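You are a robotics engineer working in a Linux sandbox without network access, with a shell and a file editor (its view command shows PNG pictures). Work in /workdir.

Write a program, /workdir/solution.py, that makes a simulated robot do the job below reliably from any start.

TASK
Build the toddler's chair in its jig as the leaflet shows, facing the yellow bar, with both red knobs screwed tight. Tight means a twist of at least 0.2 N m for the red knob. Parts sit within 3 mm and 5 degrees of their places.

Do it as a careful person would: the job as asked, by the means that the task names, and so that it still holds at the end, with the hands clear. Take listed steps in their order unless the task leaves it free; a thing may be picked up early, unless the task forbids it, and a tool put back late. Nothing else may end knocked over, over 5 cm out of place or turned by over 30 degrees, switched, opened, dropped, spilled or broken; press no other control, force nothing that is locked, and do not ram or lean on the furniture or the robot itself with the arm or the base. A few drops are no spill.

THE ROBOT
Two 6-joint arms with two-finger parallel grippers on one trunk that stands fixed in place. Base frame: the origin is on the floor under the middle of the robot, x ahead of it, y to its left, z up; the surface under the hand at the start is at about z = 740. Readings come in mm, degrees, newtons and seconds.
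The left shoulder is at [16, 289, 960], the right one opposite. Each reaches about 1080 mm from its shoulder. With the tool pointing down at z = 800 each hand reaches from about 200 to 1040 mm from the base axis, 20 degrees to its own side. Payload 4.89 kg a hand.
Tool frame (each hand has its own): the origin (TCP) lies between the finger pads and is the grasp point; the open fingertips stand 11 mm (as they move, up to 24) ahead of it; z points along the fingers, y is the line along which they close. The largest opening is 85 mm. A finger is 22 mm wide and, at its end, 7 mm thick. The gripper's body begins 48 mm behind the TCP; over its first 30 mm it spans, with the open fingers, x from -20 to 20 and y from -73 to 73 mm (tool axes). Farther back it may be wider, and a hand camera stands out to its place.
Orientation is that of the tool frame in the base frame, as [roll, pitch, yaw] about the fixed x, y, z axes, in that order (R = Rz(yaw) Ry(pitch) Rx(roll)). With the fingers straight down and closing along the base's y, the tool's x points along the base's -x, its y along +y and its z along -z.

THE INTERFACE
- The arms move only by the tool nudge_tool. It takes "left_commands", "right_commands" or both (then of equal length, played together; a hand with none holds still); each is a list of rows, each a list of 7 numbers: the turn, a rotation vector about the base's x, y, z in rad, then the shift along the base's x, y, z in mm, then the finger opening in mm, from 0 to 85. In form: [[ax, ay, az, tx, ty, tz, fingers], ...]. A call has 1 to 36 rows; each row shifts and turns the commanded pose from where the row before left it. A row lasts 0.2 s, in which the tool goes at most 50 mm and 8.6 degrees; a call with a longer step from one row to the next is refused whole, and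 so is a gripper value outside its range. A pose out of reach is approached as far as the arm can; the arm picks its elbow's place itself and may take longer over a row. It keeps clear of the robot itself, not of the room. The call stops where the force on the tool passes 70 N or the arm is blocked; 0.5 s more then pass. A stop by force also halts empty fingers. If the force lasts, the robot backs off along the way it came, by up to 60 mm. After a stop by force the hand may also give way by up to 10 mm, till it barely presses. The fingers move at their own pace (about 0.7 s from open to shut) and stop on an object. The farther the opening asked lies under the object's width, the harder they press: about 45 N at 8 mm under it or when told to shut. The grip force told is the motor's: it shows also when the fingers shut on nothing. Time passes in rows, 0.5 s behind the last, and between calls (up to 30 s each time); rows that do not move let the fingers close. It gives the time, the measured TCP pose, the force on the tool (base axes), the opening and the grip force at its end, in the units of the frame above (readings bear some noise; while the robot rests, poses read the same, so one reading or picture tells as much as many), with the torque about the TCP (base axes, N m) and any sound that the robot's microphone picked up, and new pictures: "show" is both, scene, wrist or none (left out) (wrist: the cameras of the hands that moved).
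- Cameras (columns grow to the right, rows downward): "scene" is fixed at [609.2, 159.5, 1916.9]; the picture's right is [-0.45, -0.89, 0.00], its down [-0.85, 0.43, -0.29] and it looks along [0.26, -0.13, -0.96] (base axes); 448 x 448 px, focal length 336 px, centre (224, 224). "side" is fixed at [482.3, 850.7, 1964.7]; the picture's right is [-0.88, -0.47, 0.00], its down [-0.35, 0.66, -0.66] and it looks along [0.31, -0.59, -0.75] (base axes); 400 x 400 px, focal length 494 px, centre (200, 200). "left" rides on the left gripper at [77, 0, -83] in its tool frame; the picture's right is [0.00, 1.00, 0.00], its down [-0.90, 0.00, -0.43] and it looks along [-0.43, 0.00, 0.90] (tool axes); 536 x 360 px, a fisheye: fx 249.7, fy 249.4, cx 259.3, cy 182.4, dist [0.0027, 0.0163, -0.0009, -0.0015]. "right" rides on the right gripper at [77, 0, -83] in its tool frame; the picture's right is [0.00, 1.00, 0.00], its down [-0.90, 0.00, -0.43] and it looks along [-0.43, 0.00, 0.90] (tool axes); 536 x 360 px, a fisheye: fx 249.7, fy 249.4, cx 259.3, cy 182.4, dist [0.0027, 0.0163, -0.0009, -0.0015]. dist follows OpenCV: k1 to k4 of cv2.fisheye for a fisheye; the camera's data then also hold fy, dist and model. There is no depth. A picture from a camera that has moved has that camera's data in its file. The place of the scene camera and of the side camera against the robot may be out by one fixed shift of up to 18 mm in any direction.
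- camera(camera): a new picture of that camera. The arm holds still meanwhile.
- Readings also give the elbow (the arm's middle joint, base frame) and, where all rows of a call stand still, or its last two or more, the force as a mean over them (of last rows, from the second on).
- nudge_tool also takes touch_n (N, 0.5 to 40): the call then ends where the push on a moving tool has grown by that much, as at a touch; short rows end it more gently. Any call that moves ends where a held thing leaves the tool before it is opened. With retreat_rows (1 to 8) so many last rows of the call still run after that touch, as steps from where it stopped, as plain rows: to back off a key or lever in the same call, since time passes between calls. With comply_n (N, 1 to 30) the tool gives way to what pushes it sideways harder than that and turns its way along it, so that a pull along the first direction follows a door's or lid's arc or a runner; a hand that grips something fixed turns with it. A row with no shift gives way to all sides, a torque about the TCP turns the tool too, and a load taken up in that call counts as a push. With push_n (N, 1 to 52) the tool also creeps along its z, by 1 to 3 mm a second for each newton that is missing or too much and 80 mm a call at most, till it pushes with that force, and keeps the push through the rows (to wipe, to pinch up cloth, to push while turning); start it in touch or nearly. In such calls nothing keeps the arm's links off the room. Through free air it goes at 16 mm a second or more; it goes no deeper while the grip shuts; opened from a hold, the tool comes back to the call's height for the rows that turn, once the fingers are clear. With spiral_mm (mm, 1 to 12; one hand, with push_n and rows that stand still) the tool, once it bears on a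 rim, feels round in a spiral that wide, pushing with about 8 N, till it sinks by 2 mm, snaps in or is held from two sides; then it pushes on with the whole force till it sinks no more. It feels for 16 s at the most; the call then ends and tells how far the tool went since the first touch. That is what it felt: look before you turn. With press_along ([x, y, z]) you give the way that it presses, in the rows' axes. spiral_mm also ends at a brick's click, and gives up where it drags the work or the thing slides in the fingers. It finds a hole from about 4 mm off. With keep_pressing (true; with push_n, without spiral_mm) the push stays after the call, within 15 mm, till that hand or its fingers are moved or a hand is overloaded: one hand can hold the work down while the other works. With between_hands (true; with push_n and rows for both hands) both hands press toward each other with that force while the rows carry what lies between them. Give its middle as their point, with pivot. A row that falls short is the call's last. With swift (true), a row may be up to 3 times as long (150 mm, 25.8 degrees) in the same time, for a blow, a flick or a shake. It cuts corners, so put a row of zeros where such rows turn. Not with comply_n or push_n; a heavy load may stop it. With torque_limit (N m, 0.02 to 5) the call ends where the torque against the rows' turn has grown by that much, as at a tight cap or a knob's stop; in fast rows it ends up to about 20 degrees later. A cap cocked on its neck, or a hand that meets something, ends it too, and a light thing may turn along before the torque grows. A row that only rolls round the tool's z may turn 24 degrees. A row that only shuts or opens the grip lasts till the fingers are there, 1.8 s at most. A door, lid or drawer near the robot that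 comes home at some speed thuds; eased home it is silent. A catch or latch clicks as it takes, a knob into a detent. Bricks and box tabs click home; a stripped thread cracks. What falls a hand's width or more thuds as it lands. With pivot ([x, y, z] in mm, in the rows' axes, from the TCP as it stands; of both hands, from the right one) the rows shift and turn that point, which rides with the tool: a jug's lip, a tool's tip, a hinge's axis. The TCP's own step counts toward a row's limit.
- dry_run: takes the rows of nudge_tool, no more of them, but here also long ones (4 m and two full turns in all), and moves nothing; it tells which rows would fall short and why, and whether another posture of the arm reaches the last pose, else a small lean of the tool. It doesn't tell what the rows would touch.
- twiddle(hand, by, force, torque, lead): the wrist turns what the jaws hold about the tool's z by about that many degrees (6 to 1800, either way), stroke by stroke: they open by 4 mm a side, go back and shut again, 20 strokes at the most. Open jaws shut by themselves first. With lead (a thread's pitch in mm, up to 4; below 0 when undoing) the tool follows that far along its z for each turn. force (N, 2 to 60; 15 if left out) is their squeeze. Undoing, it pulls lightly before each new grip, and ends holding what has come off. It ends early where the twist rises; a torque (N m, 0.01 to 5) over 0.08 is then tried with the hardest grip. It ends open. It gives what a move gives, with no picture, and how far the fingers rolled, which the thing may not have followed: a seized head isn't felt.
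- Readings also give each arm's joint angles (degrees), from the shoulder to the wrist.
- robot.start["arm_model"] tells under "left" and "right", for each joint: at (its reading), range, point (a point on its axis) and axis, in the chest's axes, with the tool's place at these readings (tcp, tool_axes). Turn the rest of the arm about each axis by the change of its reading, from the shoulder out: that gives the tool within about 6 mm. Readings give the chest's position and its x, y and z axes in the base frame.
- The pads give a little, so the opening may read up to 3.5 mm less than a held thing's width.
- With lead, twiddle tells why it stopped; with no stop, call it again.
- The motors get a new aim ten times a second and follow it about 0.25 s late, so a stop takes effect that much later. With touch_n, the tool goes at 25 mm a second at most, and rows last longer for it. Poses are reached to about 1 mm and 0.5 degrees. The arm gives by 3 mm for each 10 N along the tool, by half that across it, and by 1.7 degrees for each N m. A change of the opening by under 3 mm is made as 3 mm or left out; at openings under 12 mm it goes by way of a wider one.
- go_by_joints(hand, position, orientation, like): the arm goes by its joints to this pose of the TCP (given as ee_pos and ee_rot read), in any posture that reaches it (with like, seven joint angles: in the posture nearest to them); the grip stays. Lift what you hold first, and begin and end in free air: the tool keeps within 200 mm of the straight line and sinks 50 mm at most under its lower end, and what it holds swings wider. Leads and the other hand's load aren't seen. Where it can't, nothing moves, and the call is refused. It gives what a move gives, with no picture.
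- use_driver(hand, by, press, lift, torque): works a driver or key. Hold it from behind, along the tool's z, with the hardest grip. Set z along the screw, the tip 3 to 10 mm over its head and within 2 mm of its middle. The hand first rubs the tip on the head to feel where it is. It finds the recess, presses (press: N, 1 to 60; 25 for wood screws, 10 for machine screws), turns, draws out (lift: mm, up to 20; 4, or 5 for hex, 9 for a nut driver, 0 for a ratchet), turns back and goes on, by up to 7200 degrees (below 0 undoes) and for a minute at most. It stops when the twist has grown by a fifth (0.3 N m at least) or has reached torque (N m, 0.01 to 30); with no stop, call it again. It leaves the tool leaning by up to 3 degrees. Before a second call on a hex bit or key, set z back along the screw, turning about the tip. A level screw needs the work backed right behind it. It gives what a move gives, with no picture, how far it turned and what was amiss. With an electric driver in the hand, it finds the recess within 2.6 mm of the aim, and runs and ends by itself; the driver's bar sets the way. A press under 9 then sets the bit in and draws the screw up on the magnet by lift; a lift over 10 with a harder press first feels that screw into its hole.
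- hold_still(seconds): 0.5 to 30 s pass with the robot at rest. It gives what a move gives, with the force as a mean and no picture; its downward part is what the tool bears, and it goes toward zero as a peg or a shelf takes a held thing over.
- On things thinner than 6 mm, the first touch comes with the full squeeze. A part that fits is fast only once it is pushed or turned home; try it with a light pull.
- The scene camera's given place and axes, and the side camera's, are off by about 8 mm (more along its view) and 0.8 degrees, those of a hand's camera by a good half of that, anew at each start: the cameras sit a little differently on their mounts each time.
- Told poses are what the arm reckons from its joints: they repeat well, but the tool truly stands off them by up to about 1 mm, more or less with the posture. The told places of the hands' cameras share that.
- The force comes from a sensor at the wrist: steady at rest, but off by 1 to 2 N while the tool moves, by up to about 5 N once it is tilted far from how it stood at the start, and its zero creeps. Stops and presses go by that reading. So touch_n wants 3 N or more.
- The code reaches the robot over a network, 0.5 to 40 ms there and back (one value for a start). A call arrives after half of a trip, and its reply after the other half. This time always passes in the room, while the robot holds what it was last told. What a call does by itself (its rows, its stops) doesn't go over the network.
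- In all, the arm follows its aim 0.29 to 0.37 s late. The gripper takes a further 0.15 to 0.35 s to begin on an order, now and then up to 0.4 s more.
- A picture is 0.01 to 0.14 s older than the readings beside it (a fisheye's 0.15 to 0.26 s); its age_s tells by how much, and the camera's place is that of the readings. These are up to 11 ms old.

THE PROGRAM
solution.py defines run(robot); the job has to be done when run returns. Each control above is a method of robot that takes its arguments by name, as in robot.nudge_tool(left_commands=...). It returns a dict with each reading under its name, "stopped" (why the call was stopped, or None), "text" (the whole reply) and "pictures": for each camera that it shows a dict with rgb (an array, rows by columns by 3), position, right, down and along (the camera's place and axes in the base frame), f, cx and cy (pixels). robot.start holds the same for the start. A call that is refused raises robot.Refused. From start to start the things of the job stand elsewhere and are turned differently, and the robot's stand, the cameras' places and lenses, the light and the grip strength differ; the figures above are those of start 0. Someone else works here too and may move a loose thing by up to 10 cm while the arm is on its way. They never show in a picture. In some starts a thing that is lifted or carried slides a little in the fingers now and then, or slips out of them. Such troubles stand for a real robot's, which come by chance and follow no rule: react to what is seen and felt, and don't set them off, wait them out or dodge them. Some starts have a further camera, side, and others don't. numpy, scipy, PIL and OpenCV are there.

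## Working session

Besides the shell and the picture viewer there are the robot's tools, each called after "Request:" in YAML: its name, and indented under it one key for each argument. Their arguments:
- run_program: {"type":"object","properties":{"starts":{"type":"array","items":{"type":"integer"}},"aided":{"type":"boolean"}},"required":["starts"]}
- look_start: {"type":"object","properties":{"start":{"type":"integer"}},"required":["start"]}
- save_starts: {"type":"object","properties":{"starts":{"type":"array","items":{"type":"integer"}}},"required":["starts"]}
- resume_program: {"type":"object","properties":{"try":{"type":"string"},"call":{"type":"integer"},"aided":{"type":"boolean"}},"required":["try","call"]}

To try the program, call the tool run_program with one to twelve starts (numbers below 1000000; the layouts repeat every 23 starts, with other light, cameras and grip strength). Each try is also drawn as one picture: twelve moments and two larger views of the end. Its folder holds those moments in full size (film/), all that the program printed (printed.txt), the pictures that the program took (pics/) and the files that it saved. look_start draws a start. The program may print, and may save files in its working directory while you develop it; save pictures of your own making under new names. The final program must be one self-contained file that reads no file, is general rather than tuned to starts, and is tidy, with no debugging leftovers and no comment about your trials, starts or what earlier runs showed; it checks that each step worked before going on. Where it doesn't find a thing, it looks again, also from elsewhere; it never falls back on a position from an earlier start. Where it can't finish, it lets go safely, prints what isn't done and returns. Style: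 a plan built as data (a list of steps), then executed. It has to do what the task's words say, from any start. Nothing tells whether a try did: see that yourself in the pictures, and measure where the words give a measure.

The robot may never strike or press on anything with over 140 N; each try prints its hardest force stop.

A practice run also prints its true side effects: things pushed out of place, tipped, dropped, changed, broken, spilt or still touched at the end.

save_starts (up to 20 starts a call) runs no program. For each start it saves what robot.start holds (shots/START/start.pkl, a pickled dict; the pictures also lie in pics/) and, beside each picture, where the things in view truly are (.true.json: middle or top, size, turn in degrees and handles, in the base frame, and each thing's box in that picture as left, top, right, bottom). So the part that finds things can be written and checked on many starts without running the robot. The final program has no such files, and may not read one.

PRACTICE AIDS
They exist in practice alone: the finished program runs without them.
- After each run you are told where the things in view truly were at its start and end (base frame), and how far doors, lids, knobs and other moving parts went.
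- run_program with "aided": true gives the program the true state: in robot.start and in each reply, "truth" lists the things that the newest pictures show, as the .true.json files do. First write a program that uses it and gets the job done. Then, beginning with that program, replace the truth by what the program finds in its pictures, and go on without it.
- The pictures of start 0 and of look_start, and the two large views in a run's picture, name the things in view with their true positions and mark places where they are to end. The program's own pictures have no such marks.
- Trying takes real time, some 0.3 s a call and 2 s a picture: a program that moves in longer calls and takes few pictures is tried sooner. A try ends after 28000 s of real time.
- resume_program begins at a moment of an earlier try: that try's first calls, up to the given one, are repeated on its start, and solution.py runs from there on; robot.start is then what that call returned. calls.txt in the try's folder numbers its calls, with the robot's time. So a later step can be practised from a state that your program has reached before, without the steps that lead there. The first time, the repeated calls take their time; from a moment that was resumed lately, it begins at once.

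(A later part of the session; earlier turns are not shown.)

View /workdir/v/a.png

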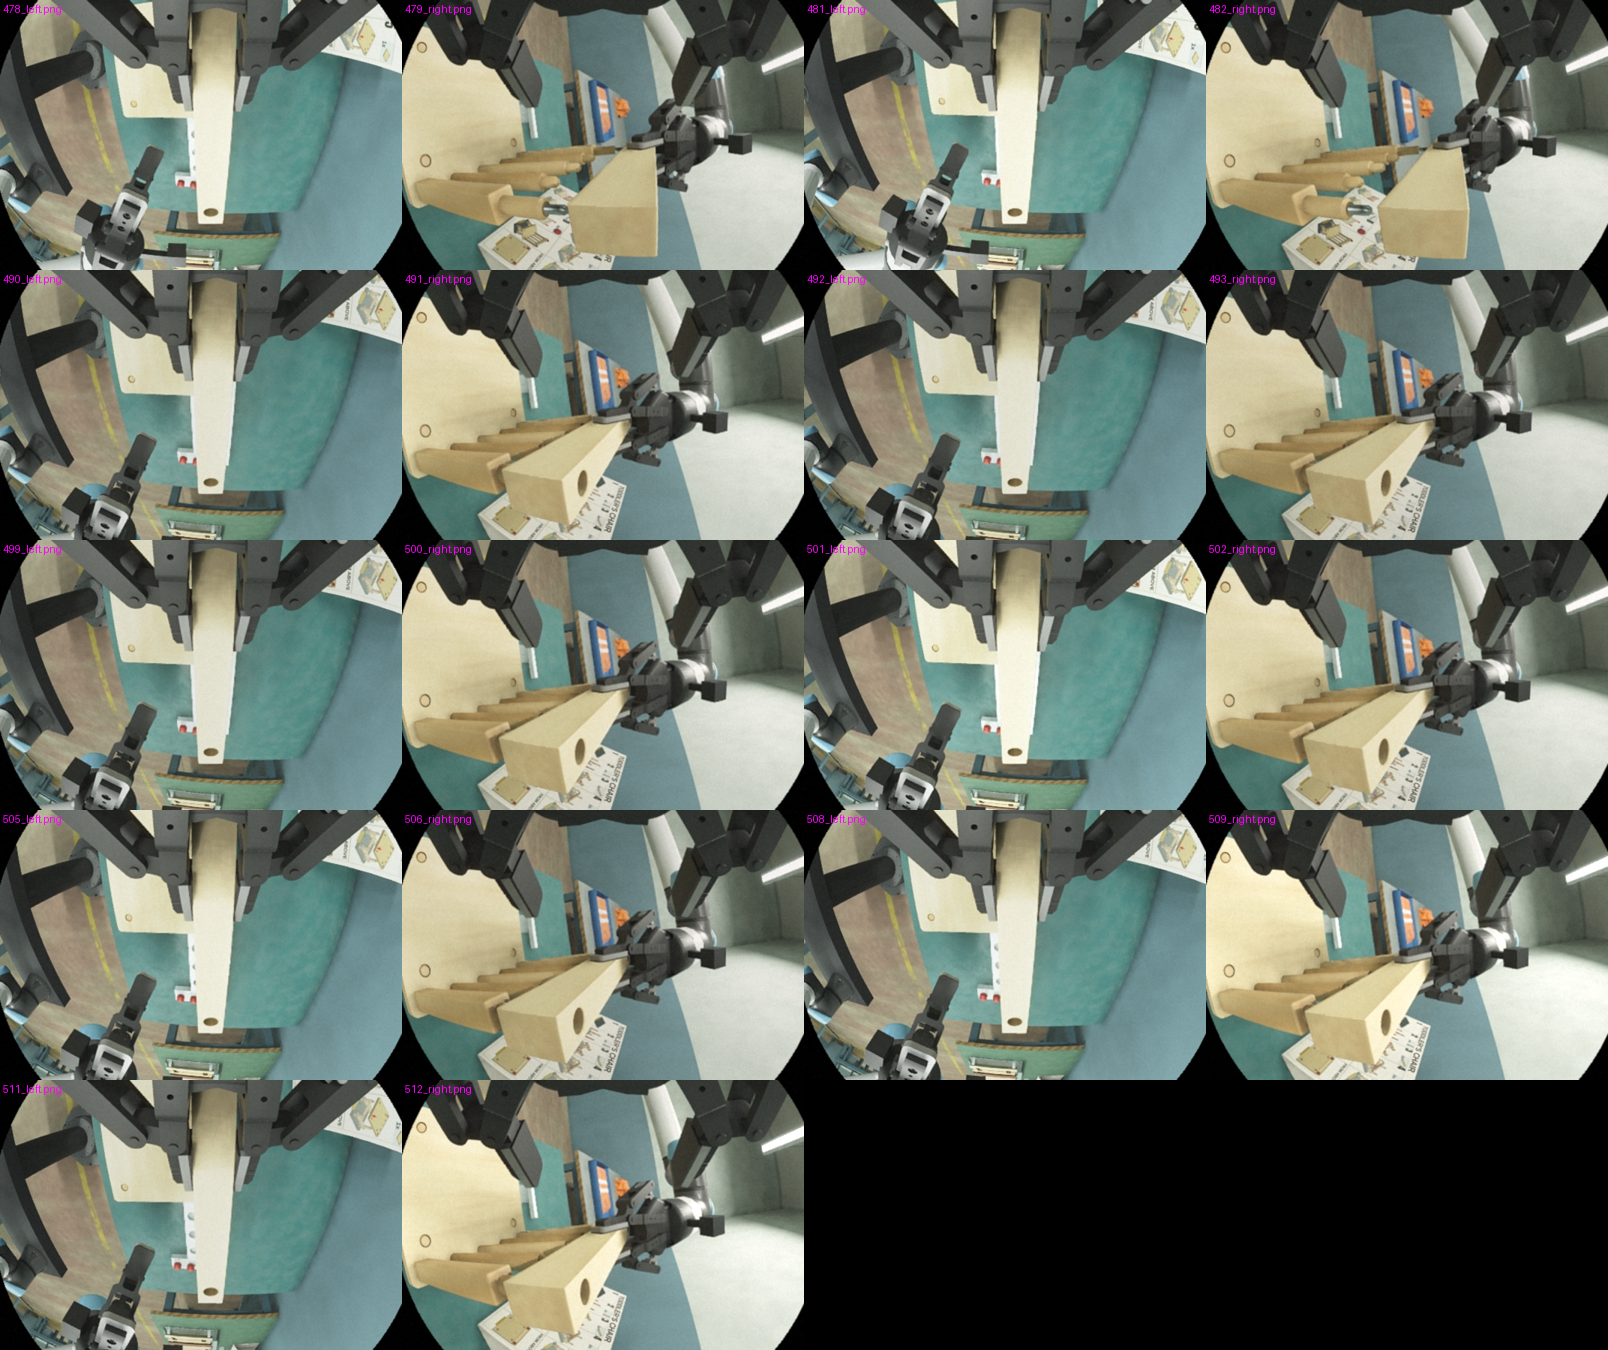

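```bash
cd /workdir && wc -l src/*.py && diff -q solution.py solution_035.txt; cat src/i_job.py
```

```text
   293 src/a_geom.py
   105 src/b_parts.py
   364 src/c_vision.py
    63 src/d_arm.py
   136 src/e_search.py
   137 src/f_grasp.py
   376 src/g_plan.py
   101 src/h_cell.py
   671 src/i_job.py
    47 src/j_run.py
  2293 total


# ---------------------------------------------------------------------------
# The job: what is known of the table, and the actions that the plan is made of
# ---------------------------------------------------------------------------

# Poses of the left tool as (position, azimuth, tilt); those of the right tool mirror them.
PARK = ((560, 480, 1120), 0, 10)
OVERLOOKS = (((700, 400, 1120), 0, 5), ((900, 380, 1070), -65, 25), ((870, 150, 1080), -40, 10),
             ((700, 40, 1060), -15, 25), ((780, 20, 1070), 35, 20))
# Tool poses whose camera looks past the fingers at the origin: by direction, then by distance.
LOOKOUTS = np.array([[tool_pose((0, 0, 0), azimuth, tilt, roll) @ shift(0.3 * away - 77, 0, 83 - 0.95 * away)
                      for away in (190, 250, 320)]
                     for azimuth in range(0, 360, 20)
                     for tilt, roll in ((5, 0), (25, 0), (45, 0), (60, 0), (60, 180), (85, 180), (75, 90), (75, -90))])

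TOOL_SPREADS = spreads(0.8, 0.8, 0.8, 0.12, 0.12, 0.12)
HOLD_SPREADS = spreads(3, 1, 3, 0.7, 3, 0.7)
SLIDES = grid(spreads(15, 0, 15, pitch=18), spreads(2.5, 1, 2.5, 1, 2, 1))
NUDGES = grid(spreads(14, 14, yaw=8), spreads(2, 2, 1, 1, 1, 2))
SPIRAL = np.array([(r * math.cos(0.55 * k), r * math.sin(0.55 * k), 0)
                   for k, r in enumerate([*np.linspace(0, 1, 33), 0.7, 0.3, 0])])
CHAIR_ROOM = Shape([box(200, 230, (28, 500))])
CONFIRMED = 0.5
THREAD_LEAD, THREAD_LENGTH, TIGHT = 1.0, 6.0, 0.2


def mirrored(hand, position, azimuth, tilt):
    side = 1 if hand == "left" else -1
    return tool_pose(np.multiply(position, (1, side, 1)), side * azimuth, tilt)


class Place:
    """Where a part belongs in the jig's frame.

    It meets the others at entry above that, and is stirred that far along its x and y if it sticks. It is let go
    at the pose early in its own frame, or up to slack higher if it goes no further while it is held.
    """

    def __init__(self, kind, home, entry, early=shift(), slack=3.0, stir=(2, 2)):
        self.kind, self.home, self.entry, self.early, self.slack, self.stir = kind, home, entry, early, slack, stir
        self.rise = entry - early[2, 3] + HOVER


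class Job:
    def __init__(self, robot):
        self.cell, self.built, self.tight, self.surveys, self.transfer = Cell(robot), {}, set(), 0, None
        self.things = [Thing("unseen", np.eye(4), Shape([box((540, 1300), 1800, (700, 1000))]))]

    # What is known

    def home(self, place):
        return first(self.things, "jig").pose @ place.home

    def goal(self, place):
        return self.home(place) @ place.early

    def loose(self, *kinds):
        return [thing for thing in without(self.things, *self.built.values()) if thing.kind in kinds and not thing.hand]

    def strays(self):
        """The loose parts that lie on the jig or on the chair."""
        over_jig = Solids([(Thing("room", np.eye(4), CHAIR_ROOM), first(self.things, "jig").pose)])
        return [part for part in self.loose(*KIT) if over_jig.clearances(part.shape.body, part.pose[None], 1)[0] < 0]

    def next_place(self, kind):
        return next(place for place in PLACES if place.kind == kind and place not in self.built)

    def undone(self):
        return ([f"fitting a {place.kind}" for place in without(PLACES, *self.built)]
                + ["tightening a knob" for place in without(PLACES, *self.tight) if place.kind == "knob"])

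    def is_exposed(self, place):
        """Whether the built part at a place could come off: it is not screwed on, and no later part lies over it."""
        part, later = self.built[place], PLACES[PLACES.index(place) + 1:]
        above = Solids([(thing, thing.pose) for spot, thing in self.built.items() if spot in later])
        lifted = np.array([moved(part.pose, height * UP) for height in (5, 40, 80)])
        return (part.pose - self.home(place))[2, 3] > -0.5 and above.clearances(part.shape.body, lifted, 1).min() > 0

    def load(self, hand):
        return next((thing for thing in self.things if thing.hand == hand), None)

    def room(self, hand, *also):
        """The room of a hand, with the other arm where it is and at further poses of its tool."""
        return Room(hand, self.things, [self.cell.tool(other(hand)), *also], self.cell.gap(other(hand)))

    def later(self, place):
        """The things as they will stand when it is the turn of a place."""
        earlier = [p for p in PLACES[:PLACES.index(place)] if p not in self.built]
        used = self.loose(*{p.kind for p in earlier} - {place.kind})
        return without(self.things, *used) + [Thing(p.kind, self.home(p)) for p in earlier]

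    # Moving about

    def travel(self, hand, goal, opening=None):
        """Go to the goal by a free route, and arrive with that opening."""
        load = self.load(hand)
        if opening is not None:
            self.cell.grip(hand, min(opening, self.cell.openings[hand]))
        path = self.room(hand).route(self.cell.tool(hand), goal, self.cell.gap(hand), load)
        if path is None:
            raise Mishap("there is no free way")
        for pose in path[1:]:
            gap = self.cell.gap(hand)
            self.cell.glide(hand, pose, 0.6 if load else 1.0)
            if load and self.cell.gap(hand) < gap - 6:
                raise Mishap(f"the {load.kind} slipped out")
        if opening is not None:
            self.cell.grip(hand, opening)

    def advance(self, hand, goal, way):
        """Feel along the way to the goal with open fingers."""
        if self.cell.feel(hand, goal, 7, step=4) > 2:
            self.cell.glide(hand, moved(self.cell.tool(hand), 40 * way))
            raise Mishap("the fingers met something on their way")

    def lookouts(self, point, room):
        """Free poses of the tool from which its camera looks at a point, the nearest in each direction."""
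        poses = moved(LOOKOUTS, point)
        clear = (room.clearances(poses.reshape(-1, 4, 4), 85, spare=10) >= MARGIN).reshape(poses.shape[:2])
        return poses[clear.any(1), clear.argmax(1)[clear.any(1)]]

    def park(self, hand):
        if gap_between(self.cell.tool(hand), mirrored(hand, *PARK))[0] > 10:
            self.travel(hand, mirrored(hand, *PARK), 85)

    # Finding things

    def overview(self):
        """Views of the table from above, from somewhat other places each time."""
        views, rng = [], np.random.default_rng(self.surveys)
        for hand in HANDS:
            self.park(other(hand))
            for overlook in OVERLOOKS:
                aside = min(self.surveys, 1) * rng.uniform((-50, -50, -20), (20, 50, 30))
                pose = moved(mirrored(hand, *overlook), aside)
                poses = np.array([moved(pose, (-back, 0, back / 2)) for back in (0, 60, 120, 180)])
                for pose in poses[self.room(hand).clearances(poses, 85) >= MARGIN][:1]:
                    self.travel(hand, pose, 85)
                    views += self.cell.look(hand)
            self.park(hand)
        self.surveys += 1
        return views

    def find_fixtures(self, views):
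        """Find the table and the large things on it, and with them how the cameras sit."""
        for hand, camera in self.cell.cameras.items():
            camera.table_colour = table_colour([view for view in views if view.hand == hand])
        things = [table_top(views)]
        mounts = {camera: spreads(4, 4, 4, 0.5, 0.5, 0.5) for camera in self.cell.cameras.values()}
        for kind, floor in (("seat", TABLE_Z + 22), ("jig", TABLE_Z), ("leaflet", TABLE_Z - 1.5), ("rack", TABLE_Z)):
            evidence = Evidence(views, things, materials_of(kind))
            poses = placings(kind, resting(kind, np.eye(4), floor), evidence, 6)
            thing, _ = find(kind, poses, ON_LEVEL, views, things, evidence, {} if kind == "leaflet" else mounts)
            if thing:
                things.append(thing)
            elif kind != "leaflet":
                raise Mishap(f"the {kind} was not found")
        things += [Thing(kind, first(things, "rack").pose @ socket) for kind, socket in RACK_SOCKETS]
        marks = [thing for thing in things if thing.kind not in ("table", "leaflet")]
        free = {**mounts, **{thing: spreads(5, 5, yaw=3) for thing in marks},
                **{view.offsets[view.hand]: 0.6 * TOOL_SPREADS for view in views}}
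        fit(views, marks, free, things, (6, 4, 2.5))
        self.things = [table_top(views), *things[1:], Thing("stand", moved(first(things, "seat").pose, -22 * UP))]

    def confirm(self, views, thing, spread, least):
        """Fit a thing to the views; False where they show less than that share of its edges."""
        free = {thing: spread, **({views[0].offsets[views[0].hand]: TOOL_SPREADS} if len(views) == 1 else {})}
        share, count = support(fit(views, [thing], free, self.things), thing)
        return share > least or count < 15

    def search(self, kind, views, known):
        """Look for a part that lies as it came; in doubt or after a mishap also at known poses and any other way."""
        evidence = Evidence(views, self.things, materials_of(kind))
        usual = resting(kind, np.eye(4), TABLE_Z + (22 if kind in ("seat", "knob") else 0))
        part, merit = find(kind, placings(kind, usual, evidence, 4), ON_LEVEL, views, self.things, evidence)
        if merit < 0.62 or self.surveys > 1:
            tops = [seat.pose[2, 3] + 16 for seat in self.things if seat.kind == "seat"]
            levels = [(floor, evidence) for floor in (TABLE_Z, TABLE_Z + 24, *tops)]
            levels += [(floor, Shading(views, self.things, materials_of(kind), 2)) for floor in tops]
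            poses = [pose for tip in TIPS[kind] for floor, signs in levels
                     for pose in placings(kind, resting(kind, tip, floor), signs, 2)]
            poses = known + poses + tumbled(kind, evidence)
            another, its_merit = find(kind, poses, ANYHOW, views, self.things, evidence)
            if its_merit > merit + 0.03:
                part, merit = another, its_merit
                part.pose[2, 3] += max(0, TABLE_Z - apply(part.pose, part.shape.skin)[:, 2].min())
        return part if merit > 0.45 else None

    def close_views(self, part):
        """Up to three views of a part from close by, from directions that differ as much as they can."""
        middle, core, views = pivot_of(part)[:3, 3], apply(part.pose, part.shape.core[:40]), []
        lookouts = {hand: self.lookouts(middle, self.room(hand)) for hand in HANDS}
        hand, poses = max(lookouts.items(), key=lambda pair: len(pair[1]))
        eyes = (poses @ self.cell.last_views[hand].mount)[:, :3, 3]
        screen = Solids([(thing, thing.pose) for thing in without(self.things, part)])
        seen = [np.mean(screen.cast(eye, unit(core - eye))[0] > np.linalg.norm(core - eye, axis=1)) for eye in eyes]
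        worth, ways, apart = seen / np.linalg.norm(eyes - middle, axis=1), unit(eyes - middle), np.ones(len(eyes))
        while len(views) < 3 and (worth * apart).any():
            k = (worth * apart).argmax()
            worth[k] = 0
            if self.room(hand).route(self.cell.tool(hand), poses[k], 85, persist=False):
                self.travel(hand, poses[k], 85)
                views += self.cell.look(hand)
                apart = np.minimum(apart, np.linalg.norm(ways - ways[k], axis=1))
        self.park(hand)
        return views

    def inspect(self, part):
        """Tell from close by which way round a part lies; forget it if it is not there."""
        views, others = self.close_views(part), without(self.things, part)
        if views:
            evidence = Evidence(views, others, materials_of(part.kind), 2)
            found, merit = find(part.kind, lookalikes(part), ANYHOW, views, others, evidence)
            if part.kind == "knob":
                rested = find("knob", knob_rests(part, others), spreads(10, 10, 1.5, yaw=15), views, others, evidence)
                found, merit = rested if rested[1] > merit - 0.08 else (found, merit)
            if merit < 0.35:
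                return self.things.remove(part)
            part.pose = found.pose
        if part.kind in ("spindle", "seat") and part.pose[:3, 2] @ (-0.3, 0, 1) < 0:
            part.pose = part.pose @ about(part.shape.body.middle, turn("x", 180))
        if SYMMETRY[part.kind] > 4:
            part.pose = part.pose @ turn("z", -math.degrees(math.atan2(part.pose[2, 0], part.pose[2, 1])))

    def missing(self):
        return [kind for kind, count in KIT.items() for _ in range(count - sum(t.kind == kind for t in self.things))]

    def is_gone(self, views, part):
        """Whether neither the edges nor the colour of a built part show where it was."""
        return (not self.confirm(views, part, spreads(), 0.3)
                and Evidence(views, without(self.things, part), materials_of(part.kind)).gain(part)[0] < 0)

    def count_in(self, part):
        """Count a loose part as built if it sits at a free place of its kind."""
        for place in without(PLACES, *self.built):
            if part.kind == place.kind and self.is_at(part.pose, self.home(place), part.kind):
                part.pose, self.built[place] = self.home(place), part

    def survey(self):
        """Bring what is known up to date with new views, and with further ones if a part is missing."""
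        for _ in range(2):
            views = self.overview()
            if not self.loose("jig"):
                self.find_fixtures(views)
            for leaflet in self.loose("leaflet"):
                self.confirm(views, leaflet, spreads(20, 20, yaw=5), 0)
            doubted = [part for part in self.loose(*KIT) if not self.confirm(views, part, spreads(3, 3, yaw=2), 0.72)]
            doubted += [self.built.pop(place) for place, part in list(self.built.items())
                        if self.is_exposed(place) and self.is_gone(views, part)]
            self.things = without(self.things, *doubted)
            trusted = list(self.things)
            for kind in self.missing():
                known = [part.pose for part in doubted if part.kind == kind] + [self.home(self.next_place(kind))]
                self.things += filter(None, [self.search(kind, views, known)])
            for part in self.loose(*KIT):
                self.count_in(part)
            for part in without(self.loose(*KIT), *trusted):
                if lean(part.pose) > 0.1 or part.kind not in PEGS and self.surveys > 1:
                    self.inspect(part)
                    self.count_in(part)
            if not self.missing():
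                return

    def check(self):
        self.survey()
        if self.undone():
            raise Mishap("the chair has come apart")

    def sight(self, hand, part, tolerance):
        """Fix where a part lies from close by; it has to be within tolerance of where it was thought to be."""
< truncated lines 284-399 >
..., 2 * HOVER)[0]
                if np.isfinite(ease).any():
                    return self.set_down(part, spot @ turns[ease.argmax()], height)
        self.lower(part)

    def clear_hands(self, on_the_spot=False):
        self.cell.wait()
        for hand in sorted(HANDS, key=lambda hand: self.load(hand) is not None):
            part = self.load(hand)
            if part and self.cell.gap(hand) < 4:
                self.things.remove(part)
            elif part:
                (self.lower if on_the_spot else self.put_away)(part)
            elif self.cell.openings[hand] < self.cell.gap(hand) - 3:
                self.cell.grip(hand, min(85.0, self.cell.gap(hand) + 12))
            self.park(hand)

    def blame(self):
        """Make the last grasp less likely to be chosen again."""
        if self.transfer:
            self.transfer.grasps.costs[self.transfer.row] += 0.4

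    def stage(self, part, place, later):
        """Move a part to where it can go on to its place among the later things; False if there is no way to."""
        transfer = staging(part, self.things, later, self.goal(place), place.rise)
        if transfer:
            self.take(transfer)
            self.set_down(part, transfer.goal)
        return transfer is not None

    def drag(self, part):
        """Press on a part that the fingers cannot get round and draw it out; False if there is no way to."""
        place = self.next_place(part.kind)
        plan = dragging(part, self.things, self.goal(place), place.rise)
        if plan is None:
            return False
        (hand, press, by), cell, before = plan, self.cell, part.pose
        self.park(other(hand))
        self.travel(hand, moved(press, 40 * UP), 0)
        self.sight(hand, part, 8)
        press = part.pose @ inverse(before) @ press
        cell.glide(hand, moved(press, 10 * UP), 0.5)
        cell.feel(hand, moved(press, -8 * UP), 4)
        touch = cell.aims[hand]
        cell.play(hand, [touch] * 6 + list(line(touch, moved(touch, by), 4)), push_n=12, press_along=[0, 0, -1])
        cell.settle(hand)
        cell.glide(hand, moved(cell.aims[hand], 40 * UP), 0.5)
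        part.pose = moved(part.pose, by)
        self.sight(hand, part, 30)
        return True

    def fetch(self, part):
        """Put a part down in the open if it can be taken at all, else drag it; False if neither works."""
        transfer = easiest(part, self.things)
        if transfer is None:
            return self.drag(part)
        self.take(transfer)
        self.put_away(part)
        return True

    def clear_round(self, part):
        """Move a thing that keeps the fingers from a part; False if there is none that can be moved."""
        for blocker in blockers(part, self.things, self.loose(*without(KIT, "seat"))):
            place = self.next_place(blocker.kind)
            if self.stage(blocker, place, self.later(place)):
                return True
        return False

    def clear_jig(self):
        """Take off what lies loose on the jig or on the chair, unless its turn has come."""
        due = [place.kind for place in without(PLACES, *self.built)][:1]
        for part in sorted(self.strays(), key=lambda part: -pivot_of(part)[2, 3]):
            if part.kind not in due and not self.fetch(part):
                raise Mishap(f"a {part.kind} cannot be got off the jig")

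    def lay_out(self):
        """Bring those bars nearer that could not be taken to their places when their turn comes."""
        for part in self.loose(*BARS):
            place = self.next_place(part.kind)
            for _ in range(2):
                later = self.later(place)
                if (Transfers(part, later).to_place(self.goal(place), place.rise) or self.stage(part, place, later)
                        or easiest(part, later) or not self.fetch(part)):
                    break

    def transfer_to(self, place):
        """A transfer of some part to the place, after moving it, or what is in its way, if need be."""
        goal = self.goal(place)
        parts = [part for part in self.strays() if part.kind == place.kind] or self.loose(place.kind)
        for _ in range(5):
            options = [Transfers(part, self.things) for part in parts]
            transfer = best_of(option.to_place(goal, place.rise) for option in options)
            if transfer is None and any(self.stage(part, place, self.things) for part in parts):
                continue
            transfer = transfer or best_of(option.by_both_hands(goal, place.rise) for option in options)
            if transfer:
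                return transfer
            if not any(remedy(part) for remedy in (self.fetch, self.clear_round) for part in parts):
                break
        raise Mishap(f"no {place.kind} can be had")

    # Fitting parts

    def marks(self, place):
        """The jig and the built parts that are next to a place."""
        body, home = SHAPES[place.kind].body, self.home(place)[None]
        return [thing for thing in [first(self.things, "jig"), *self.built.values()]
                if Solids([(thing, thing.pose)]).clearances(body, home, 45)[0] < 45]

    def watch(self, part, place):
        """Bring the other hand's camera to a new place where it tells the most about the hovering part."""
        hand, watcher, marks = part.hand, other(part.hand), self.marks(place)
        room = self.room(watcher, moved(self.cell.tool(hand), -place.rise * UP))
        poses = self.lookouts(self.home(place)[:3, 3] + place.entry * UP, room)
        poses = poses[travel_costs(poses, self.cell.tool(watcher)[None])[:, 0] > 150]
        offsets = {h: Offset() for h in HANDS}
        free = {part: HOLD_SPREADS, **{offset: 2 * TOOL_SPREADS for offset in offsets.values()}}

        def edges_from(camera_hand, pose):
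            tools = {hand: self.cell.tool(hand), watcher: pose}
            view = self.cell.last_views[camera_hand].imagined(tools, offsets, self.cell.arms(tools))
            return edges_of([view], marks + [part], self.things)

        own, poses = edges_from(hand, self.cell.tool(watcher)), poses[::1 + len(poses) // 70]
        for k in np.argsort([doubt(own + edges_from(watcher, pose), part, free) for pose in poses])[:12]:
            if room.route(self.cell.tool(watcher), poses[k], 85, persist=False):
                return self.travel(watcher, poses[k], 85)
        raise Mishap("there is no place to watch from")

    def gauge(self, part, marks):
        """Find how a held part sits in the fingers; returns its pose against the marks."""
        views, before = self.cell.look(*HANDS), part.pose
        free = {offset: TOOL_SPREADS for offset in views[0].offsets.values()}
        free.update({camera: 0.5 * TOOL_SPREADS for camera in self.cell.cameras.values()})
        fit(views, marks, free, self.things, (5, 3))
        spread, slides = HOLD_SPREADS, SLIDES
        if part.kind == "knob":
            spread, slides = spread * (1, 1, 1, 0, 0, 0), slides[slides[:, 4] == 0]
        if relocate(views, part, self.things, spread, slides) < 0.35:
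            part.pose = before
            raise Mishap(f"the {part.kind} is not seen in the fingers")
        fit(views, marks + [part], {**free, part: spread}, self.things, (3, 2))
        return views[0].pose_of(part)

    def align(self, part, place, goal, height):
        """Bring the part straight over its goal, to that height; returns the pose of the tool that puts it there."""
        for _ in range(4):
            pose = self.gauge(part, self.marks(place))
            if SYMMETRY[part.kind] > 4:
                goal = goal @ turn("z", heading(inverse(goal) @ pose))
            target, above = goal @ inverse(pose) @ self.cell.tool(part.hand), (pose - goal)[2, 3]
            distance, angle = misplacement(part.kind, pose, moved(goal, above * UP))
            if distance > 40:
                raise Mishap(f"the {part.kind} sits far off in the fingers")
            self.cell.glide(part.hand, moved(target, height * UP), 0.4)
            if distance < 2 and angle < 1.5 and abs(above - height) < 5:
                return target
        raise Mishap(f"the {part.kind} does not stay over its place")

    def height_over(self, hand, target):
        return (self.cell.tool(hand) - target)[2, 3]

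    def insert(self, part, place, target):
        """Lower the part, stirring it where it has to find its way; True if it is so far in that it can be let go."""
        hand, entry = part.hand, place.rise - HOVER
        bottom = moved(target, (0 if place.early[2, 3] else -1.5) * UP)
        if self.height_over(hand, target) > entry + 7:
            self.cell.glide(hand, moved(target, (entry + 5) * UP))
        for force in (5, 7, 10):
            self.cell.feel(hand, bottom, force, 2.0 if entry > 50 else 1.0)
            height = self.height_over(hand, target)
            if height < 3:
                break
            stir = SPIRAL * (*place.stir, 0) @ self.home(place)[:3, :3].T
            self.cell.play(hand, [moved(target, (height - 1.5) * UP + aside) for aside in stir])
            if force > 5 and self.height_over(hand, target) > height - 0.8:
                break
        pose, goal = self.gauge(part, self.marks(place)), self.goal(place)
        height = (pose - goal)[2, 3]
        return height < place.slack and max(misplacement(part.kind, moved(pose, -height * UP), goal)) < 4.5

    def put_in(self, part, place, goal):
        """Get the hovering part into its place: where it sticks, first set it straight there, then begin anew."""
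        for _ in range(2):
            self.watch(part, place)
            target = self.align(part, place, goal, place.rise)
            for _ in range(2):
                if self.insert(part, place, target):
                    return
                target = self.align(part, place, goal, self.height_over(part.hand, target) + 2)
            self.cell.glide(part.hand, moved(target, place.rise * UP), 0.3)
        raise Mishap(f"the {part.kind} does not go in")

    @staticmethod
    def is_at(pose, goal, kind):
        distance, angle = misplacement(kind, pose, goal)
        return abs(pose[2, 3] - goal[2, 3]) < 3 and distance < 5 and angle < 2.5 + 2 * (kind in ("knob", "post"))

    def build(self, place):
        if place in self.built:
            return
        transfer = self.transfer_to(place)
        hand, part, goal = transfer.hand, transfer.part, transfer.goal
        self.take(transfer)
        self.travel(hand, moved(goal @ inverse(part.pose), place.rise * UP))
        self.put_in(part, place, goal)
        self.release(part)
        home = part.pose = goal @ inverse(place.early)
        views, marks = self.cell.look(*HANDS), self.marks(place)
        free = {offset: TOOL_SPREADS for offset in views[0].offsets.values()}
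        fit(views, marks, free, self.things, (4, 2.5))
        share, _ = support(fit(views, marks + [part], {**free, part: spreads(0.7, 0.7, 4, 1, 1, 1)}, self.things), part)
        if share < CONFIRMED or not self.is_at(part.pose, home, part.kind):
            raise Mishap(f"the {part.kind} is not home")
        part.pose, self.built[place] = home, part

    # Screwing

    def stroke(self, knob, seated):
        """A hand, its tool poses in the knob's frame along a long clockwise stroke, and its ways in at these."""
        grasps, best = grasps_of("knob")[0], (0.0,)
        for hand in HANDS:
            room = Room(hand, without(self.things, knob))
            ease, ways = room.access(moved(knob.pose, (seated - knob.pose)[:3, 3]) @ grasps.poses,
                                     grasps, Thing("knob", seated), THREAD_LENGTH)
            for row, start, count in itertools.product(range(len(ease)), range(24), range(4, 10)):
                run = (start - np.arange(count)) % 24
                score = count + 2 * ease[row, run].min() - 2 * grasps.costs[row]
                if score > best[0]:
                    best = (score, hand, grasps.poses[row, run], ways[row, run])
        if len(best) == 1:
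            raise Mishap("the knob is out of reach")
        return best[1:]

    def tighten(self, place):
        """Turn a knob stroke by stroke, in small steps near the end of its thread, till it is tight.

        The twist has to pass the mark by a margin, which shrinks where the fingers keep slipping round the knob.
        """
        if place in self.tight:
            return
        knob, cell, opening = self.built[place], self.cell, grasps_of("knob")[0].opening
        seated = moved(self.home(place), -THREAD_LENGTH * UP)
        hand, stations, ways = self.stroke(knob, seated)
        self.park(other(hand))
        self.travel(hand, moved(knob.pose @ stations[-1], STANDOFF * ways[-1]), opening)
        view, = cell.look(hand)
        fit([view], self.marks(place), {view.offsets[hand]: TOOL_SPREADS}, self.things, (5, 3))
        knob.pose = moved(knob.pose, (apply(view.tools[hand] @ inverse(view.tool(hand)), self.home(place)[:3, 3])
                                      - knob.pose[:3, 3]) * (1, 1, 0))
        cell.glide(hand, moved(knob.pose @ stations[-1], 40 * ways[-1]))
        self.advance(hand, knob.pose @ stations[-1], ways[-1])

        def swing(poses, lead=0.0):
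            """Go through the poses, sinking with the thread; returns the twist on the tool at the last."""
            path = []
            for pose in poses:
                knob.pose[2, 3] = max(knob.pose[2, 3] - lead * 15 / 360, seated[2, 3])
                path += list(between(path[-1] if path else cell.aims[hand], knob.pose @ pose, (0.5, 1)))
            cell.play(hand, path + path[-1:])
            return cell.twist_about(hand, knob.pose[:3, 3])

        idle, margin = [swing([station]) for station in stations[::-1]][::-1], 0.08
        for _ in range(4000 // (15 * (len(stations) - 1))):
            cell.grip(hand, 10)
            if cell.gap(hand) < 23:
                cell.grip(hand, opening)
                raise Mishap("the fingers missed the knob")
            pace, peak = len(stations) - 1 if (knob.pose - seated)[2, 3] > 1.3 else 1, 0.0
            for k in range(pace, len(stations), pace):
                peak = max(peak, swing(stations[k + 1 - pace:k + 1], THREAD_LEAD) - idle[k])
                if peak > TIGHT + margin:
                    break
            readings = 5 if pace == 1 else 1
            held = cell.twist_about(hand, knob.pose[:3, 3], readings)
            cell.grip(hand, opening)
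            cell.settle(hand)
            idle[k] = cell.twist_about(hand, knob.pose[:3, 3], readings)
            if pace == 1 and held - idle[k] > TIGHT + margin:
                self.tight.add(place)
                return cell.glide(hand, moved(cell.tool(hand), STANDOFF * ways[k]), 0.5)
            swing(stations[k - 1::-1])
            if peak > TIGHT:
                margin = max(margin - 0.01, 0.02)
        raise Mishap("the knob does not get tight")
```

```bash
cd /workdir && cat src/h_cell.py src/j_run.py
```

```text
# ---------------------------------------------------------------------------
# The robot: readings, moves and pictures
# ---------------------------------------------------------------------------

class Mishap(Exception):
    """Something did not go as planned."""


class Cell:
    def __init__(self, robot):
        self.robot, self.reply = robot, robot.start
        self.aims = {hand: self.tool(hand) for hand in HANDS}
        self.openings = {hand: min(85.0, self.gap(hand)) for hand in HANDS}
        self.cameras, self.last_views, self.heard_a_fall = {hand: Camera() for hand in HANDS}, {}, False

    def listen(self, reply):
        self.heard_a_fall |= "thud" in str(reply.get("heard"))
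        return reply

    def tool(self, hand):
        axes = Rotation.from_euler("xyz", self.reply[hand + "_ee_rot"], degrees=True).as_matrix()
        return frame(self.reply[hand + "_ee_pos"], axes)

    def gap(self, hand):
        return max(0.0, self.reply[hand + "_finger_gap"])

    def twist_about(self, hand, point, readings=1):
        """The torque on the tool about the upright axis through a point, as the mean of so many readings."""
        replies = [self.reply, *(self.robot.hold_still(seconds=0.5) for _ in range(readings - 1))]
        force, torque = (np.mean([reply[hand + name] for reply in replies], 0)
                         for name in ("_contact_force", "_ft_torque"))
        return torque[2] + np.cross(self.tool(hand)[:3, 3] - point, force)[2] / 1000

    def play(self, hand, poses, **options):
        """Send the tool through the poses, one a row; returns why it stopped early, if it did."""
        for start in range(0, len(poses), 36):
            chunk = poses[start:start + 36]
            rows = [[*rotation_between(a, b).tolist(), *(b - a)[:3, 3].tolist(), float(self.openings[hand])]
                    for a, b in zip([self.aims[hand], *chunk], chunk)]
            try:
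                self.reply = self.listen(self.robot.nudge_tool(**{hand + "_commands": rows}, **options))
            except self.robot.Refused as refusal:
                raise Mishap(f"a move was refused: {refusal}") from refusal
            distance, angle = gap_between(self.tool(hand), chunk[-1])
            stopped = self.reply["stopped"] or (distance > 12 or angle > 5) and "the arm fell short"
            self.aims[hand] = self.tool(hand) if stopped else chunk[-1]
            if stopped and "left the tool" in stopped:
                raise Mishap("the part slipped out of the fingers")
            if stopped:
                return stopped
        return None

    def settle(self, hand):
        """Count further moves from where the tool truly stands; it has to be in free air."""
        self.aims[hand] = self.tool(hand)

    def glide(self, hand, goal, pace=1.0):
        """Go straight to the goal through free air, starting and ending gently."""
        distance, angle = gap_between(self.aims[hand], goal)
        count = 1 + math.ceil(max(distance / 30, angle / 5.3) / pace)
        shares = (1 - np.cos(np.linspace(0, math.pi, count + 1)[1:])) / 2
        stopped = self.play(hand, between(self.aims[hand], goal, [*shares, 1]))
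        if stopped:
            raise Mishap(stopped)
        self.settle(hand)

    def follow(self, hand, poses):
        """Go slowly to the first of the poses, and on through the others."""
        self.glide(hand, poses[0], 0.4)
        stopped = self.play(hand, [*poses[1:], poses[-1]])
        if stopped:
            raise Mishap(stopped)

    def feel(self, hand, goal, force, step=1.0):
        """Go slowly towards the goal till a touch of that force; returns how far before the goal that came."""
        touched = self.play(hand, line(self.aims[hand], goal, step, 1.0)[1:], touch_n=force)
        return gap_between(self.tool(hand), goal)[0] if touched else 0.0

    def wait(self):
        """Let all that is falling or rolling come to rest."""
        self.reply, self.heard_a_fall = self.robot.hold_still(seconds=3), False

    def grip(self, hand, opening):
        if opening != self.openings[hand]:
            self.openings[hand] = opening
            self.play(hand, [self.aims[hand]])

    def arms(self, tools):
        return [thing for hand in HANDS for thing in arm_at(hand, tools[hand], self.gap(hand))]

    def look(self, *hands):
        """Views of this moment by the cameras of these hands."""
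        tools, offsets = {hand: self.tool(hand) for hand in HANDS}, {hand: Offset() for hand in HANDS}
        for hand in hands:
            picture = self.listen(self.robot.camera(camera=hand))["pictures"][hand]
            self.last_views[hand] = View(picture, hand, self.cameras[hand], tools, offsets, self.arms(tools))
        if self.heard_a_fall:
            raise Mishap("something was heard to fall")
        return [self.last_views[hand] for hand in hands]


# ---------------------------------------------------------------------------
# The plan
# ---------------------------------------------------------------------------

PLACES = [
    *[Place("leg", shift(x, y, 6), entry=20, slack=8) for x, y in LEG_SPOTS],
    *[Place("side", shift(0, y, 56), entry=100, slack=40) for y in (85, -85)],
    Place("cross", shift(0, 0, 56) @ turn("z", 90), entry=16, stir=(4, 0.6)),
    Place("seat", shift(SEAT_X, 0, 140), entry=16, early=shift(z=9) @ turn("y", 1.5)),
    *[Place("spindle", shift(BACK_X, y, 141), entry=15, slack=6) for y in SPINDLE_Y],
    *[Place("post", shift(BACK_X, y, 141), entry=15, slack=6) for y in POST_Y],
    Place("rail", shift(BACK_X, 0, 306) @ turn("z", 90), entry=46, slack=20),
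    *[Place("knob", shift(BACK_X, y, 340 + THREAD_LENGTH), entry=6) for y in POST_Y],
]

Step = collections.namedtuple("Step", "name action arguments", defaults=[()])
PLAN = [
    Step("clear the hands", Job.clear_hands),
    Step("look over the table", Job.survey),
    Step("clear the jig", Job.clear_jig),
    Step("lay out the bars", Job.lay_out),
    *[Step(f"fit a {place.kind}", Job.build, (place,)) for place in PLACES],
    *[Step("tighten a knob", Job.tighten, (place,)) for place in PLACES if place.kind == "knob"],
    Step("check the chair", Job.check),
]
ATTEMPTS = 6


def run(robot):
    """Work through the plan; after a mishap go through it anew, passing over what is done."""
    job, mishaps = Job(robot), collections.Counter()
    while max(mishaps.values(), default=0) < ATTEMPTS:
        try:
            for step in PLAN:
                step.action(job, *step.arguments)
            print("The chair is built.")
            return
        except Exception as mishap:
            print(f"{step.name}: {mishap}")
            mishaps[step] += 1
            job.blame()
    for on_the_spot in (False, True):
            job.clear_hands(on_the_spot)
    print("Not done:", ", ".join(job.undone()) or "checking the chair")
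```

```bash
cd /workdir && sed -n 283,402p src/i_job.py; ls; ls tries 2>/dev/null | tail -20
```

```text
        self.park(other(hand))
        stops = np.array([moved(part.pose @ transfer.entry, (STANDOFF + extra) * way) for extra in range(0, 81, 20)])
        clear = np.logical_and.accumulate(self.room(hand).clearances(stops[1:], transfer.grasps.opening, spare=5) > 8)
        self.travel(hand, stops[clear.sum()], transfer.grasps.opening)
        self.sight(hand, part, 8)
        self.advance(hand, moved(part.pose @ transfer.entry, STANDOFF * way), way)
        self.sight(hand, part, 8)
        return part.pose @ transfer.entry

    def meet(self, transfer):
        """Have the other hand hold the part out, and go up to it; returns the pose at which the fingers grip."""
        hand, part = transfer.hand, transfer.part
        self.take(transfer.source)
        self.travel(part.hand, transfer.pose @ inverse(part.pose))
        self.travel(hand, moved(transfer.pose @ transfer.entry, STANDOFF * transfer.way), transfer.grasps.opening)
        pose, view = self.gauge(part, []), self.cell.last_views[hand]
        return view.tools[hand] @ inverse(view.tool(hand)) @ pose @ transfer.entry

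    def take(self, transfer):
        cell, hand, part, grasps = self.cell, transfer.hand, transfer.part, transfer.grasps
        entry = self.meet(transfer) if transfer.source else self.approach(transfer)
        cell.glide(hand, moved(entry, 40 * transfer.way))
        self.advance(hand, entry, transfer.way)
        if grasps.style == "scoop":
            cell.glide(hand, entry @ inverse(transfer.entry) @ transfer.shut, 0.2)
        if grasps.style == "rough":
            cell.play(hand, [moved(cell.aims[hand], -3.5 * UP)] * 2)
        cell.grip(hand, 0)
        if not grasps.width - 4 < cell.gap(hand) < grasps.width + (10 if grasps.style in ("rough", "skewed") else 2.5):
            cell.grip(hand, grasps.opening)
            cell.glide(hand, moved(entry, STANDOFF * transfer.way))
            raise Mishap(f"the fingers missed the {part.kind}")
        part.hand, part.pose, self.transfer = hand, inverse(transfer.hold), transfer
        if transfer.source:
            cell.grip(other(hand), transfer.source.grasps.opening)
            cell.glide(other(hand), cell.aims[other(hand)] @ shift(z=-STANDOFF), 0.5)
            return self.park(other(hand))
        if grasps.style == "scoop":
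            rim, tips = standing_up(transfer.hold)
            part.pose = inverse(rim)
            cell.follow(hand, entry @ inverse(transfer.entry) @ tips @ rim)
            self.regrip(part, transfer.hold)
        lifts = np.array([moved(cell.aims[hand], height * UP) for height in (3, 10, 20, 35, 50)])
        worth = self.room(hand).clearances(lifts, grasps.width, part) + np.arange(len(lifts)) / 9
        cell.glide(hand, lifts[worth.argmax()], 0.4)

    def regrip(self, seat, hold):
        """Stand the hanging seat on its lower edge, and take it at another hold."""
        cell, hand = self.cell, seat.hand
        cell.feel(hand, moved(cell.aims[hand], -40 * UP), 8, step=1.5)
        cell.grip(hand, 26)
        cell.glide(hand, cell.tool(hand) @ seat.pose @ hold, 0.2)
        cell.grip(hand, 0)
        seat.pose = inverse(hold)

    def release(self, part):
        """Open the fingers and draw them back."""
        hand, tool, grasps = part.hand, self.cell.tool(part.hand), self.transfer.grasps
        room, rested = Room(hand, without(self.things, part)), Thing(part.kind, tool @ part.pose)
        (ease,), (way,) = room.access(tool[None], grasps, rested)
        self.cell.grip(hand, grasps.opening)
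        part.hand, part.pose = None, rested.pose
        self.cell.glide(hand, moved(self.cell.aims[hand], STANDOFF * (way if np.isfinite(ease) else -tool[:3, 2])), 0.5)

    def set_down(self, part, spot, height=0):
        """Lower a part onto a spot, or to that height over it where the fingers would touch first, and let go."""
        hand, target = part.hand, moved(spot @ inverse(part.pose), height * UP)
        self.travel(hand, moved(target, 2 * HOVER * UP))
        self.cell.feel(hand, moved(target, -6 * UP), 3.5, step=1.5)
        self.release(part)
        part.pose = spot
        self.sight(hand, part, 100)

    def lower(self, part):
        """Lower a part onto whatever is under it, and let go."""
        tool = self.cell.tool(part.hand)
        self.cell.feel(part.hand, moved(tool, (TABLE_Z - tool[2, 3]) * UP), 4, step=2)
        self.release(part)

    def put_back(self, seat):
        """Undo a scoop on the seat's stand."""
        cell, hand, scoops, index = self.cell, seat.hand, grasps_of("seat")[0], (self.transfer.row, 0)
        rim, tips = standing_up(scoops.poses[index])
        rest = next((rest for rest, ways in stand_rests(self.things) if (hand, index[0]) in ways), None)
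        if rest is None:
            return self.lower(seat)
        self.travel(hand, moved(rest @ tips[-1] @ inverse(seat.pose), 10 * UP))
        self.regrip(seat, rim)
        cell.follow(hand, rest @ tips[::-1] @ rim)
        cell.glide(hand, rest @ scoops.shuts[index], 0.4)
        cell.grip(hand, scoops.opening)
        seat.hand, seat.pose = None, rest
        cell.glide(hand, rest @ scoops.entries[index], 0.2)
        cell.glide(hand, cell.aims[hand] @ shift(z=-STANDOFF), 0.5)

    def put_away(self, part):
        """Get a held part out of the hand: the seat onto its stand, any other onto the table."""
        if part.kind == "seat":
            return self.put_back(part)
        room, turns = Room(part.hand, without(self.things, part)), spins(part.kind)
        tips = tips_for(Thing(part.kind, self.cell.tool(part.hand) @ part.pose))
        for height, tip in itertools.product((0, 7, 14, 21, 35), tips):
            for spot in itertools.islice(staging_spots(part.kind, tip, self.things), 30):
                raised = Thing(part.kind, moved(spot, height * UP))
                ease = room.access(raised.pose @ turns @ inverse(part.pose), self.transfer.grasps, raised, 2 * HOVER)[0]
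                if np.isfinite(ease).any():
                    return self.set_down(part, spot @ turns[ease.argmax()], height)
        self.lower(part)

    def clear_hands(self, on_the_spot=False):
        self.cell.wait()
        for hand in sorted(HANDS, key=lambda hand: self.load(hand) is not None):
            part = self.load(hand)
            if part and self.cell.gap(hand) < 4:
                self.things.remove(part)
            elif part:
                (self.lower if on_the_spot else self.put_away)(part)
            elif self.cell.openings[hand] < self.cell.gap(hand) - 3:
                self.cell.grip(hand, min(85.0, self.cell.gap(hand) + 12))
            self.park(hand)
base.py
build.py
dev.py
dimfit.py
dr.sh
ed.py
geo1.py
geo2.py
hooks.py
inject.py
ins.py
lg.sh
lib.py
lint.py
m0.pkl
mkres.py
mont.py
old_c_vision.py
pics
probe.py
probe2.py
probe3.py
py
resume.py
runs
scn.py
shots
solution.py
solution_035.txt
src
src_020
src_021
src_023
src_026
src_030
src_031
src_035
start0
t
tr.py
trk.py
v
x1.py
x2.py
```

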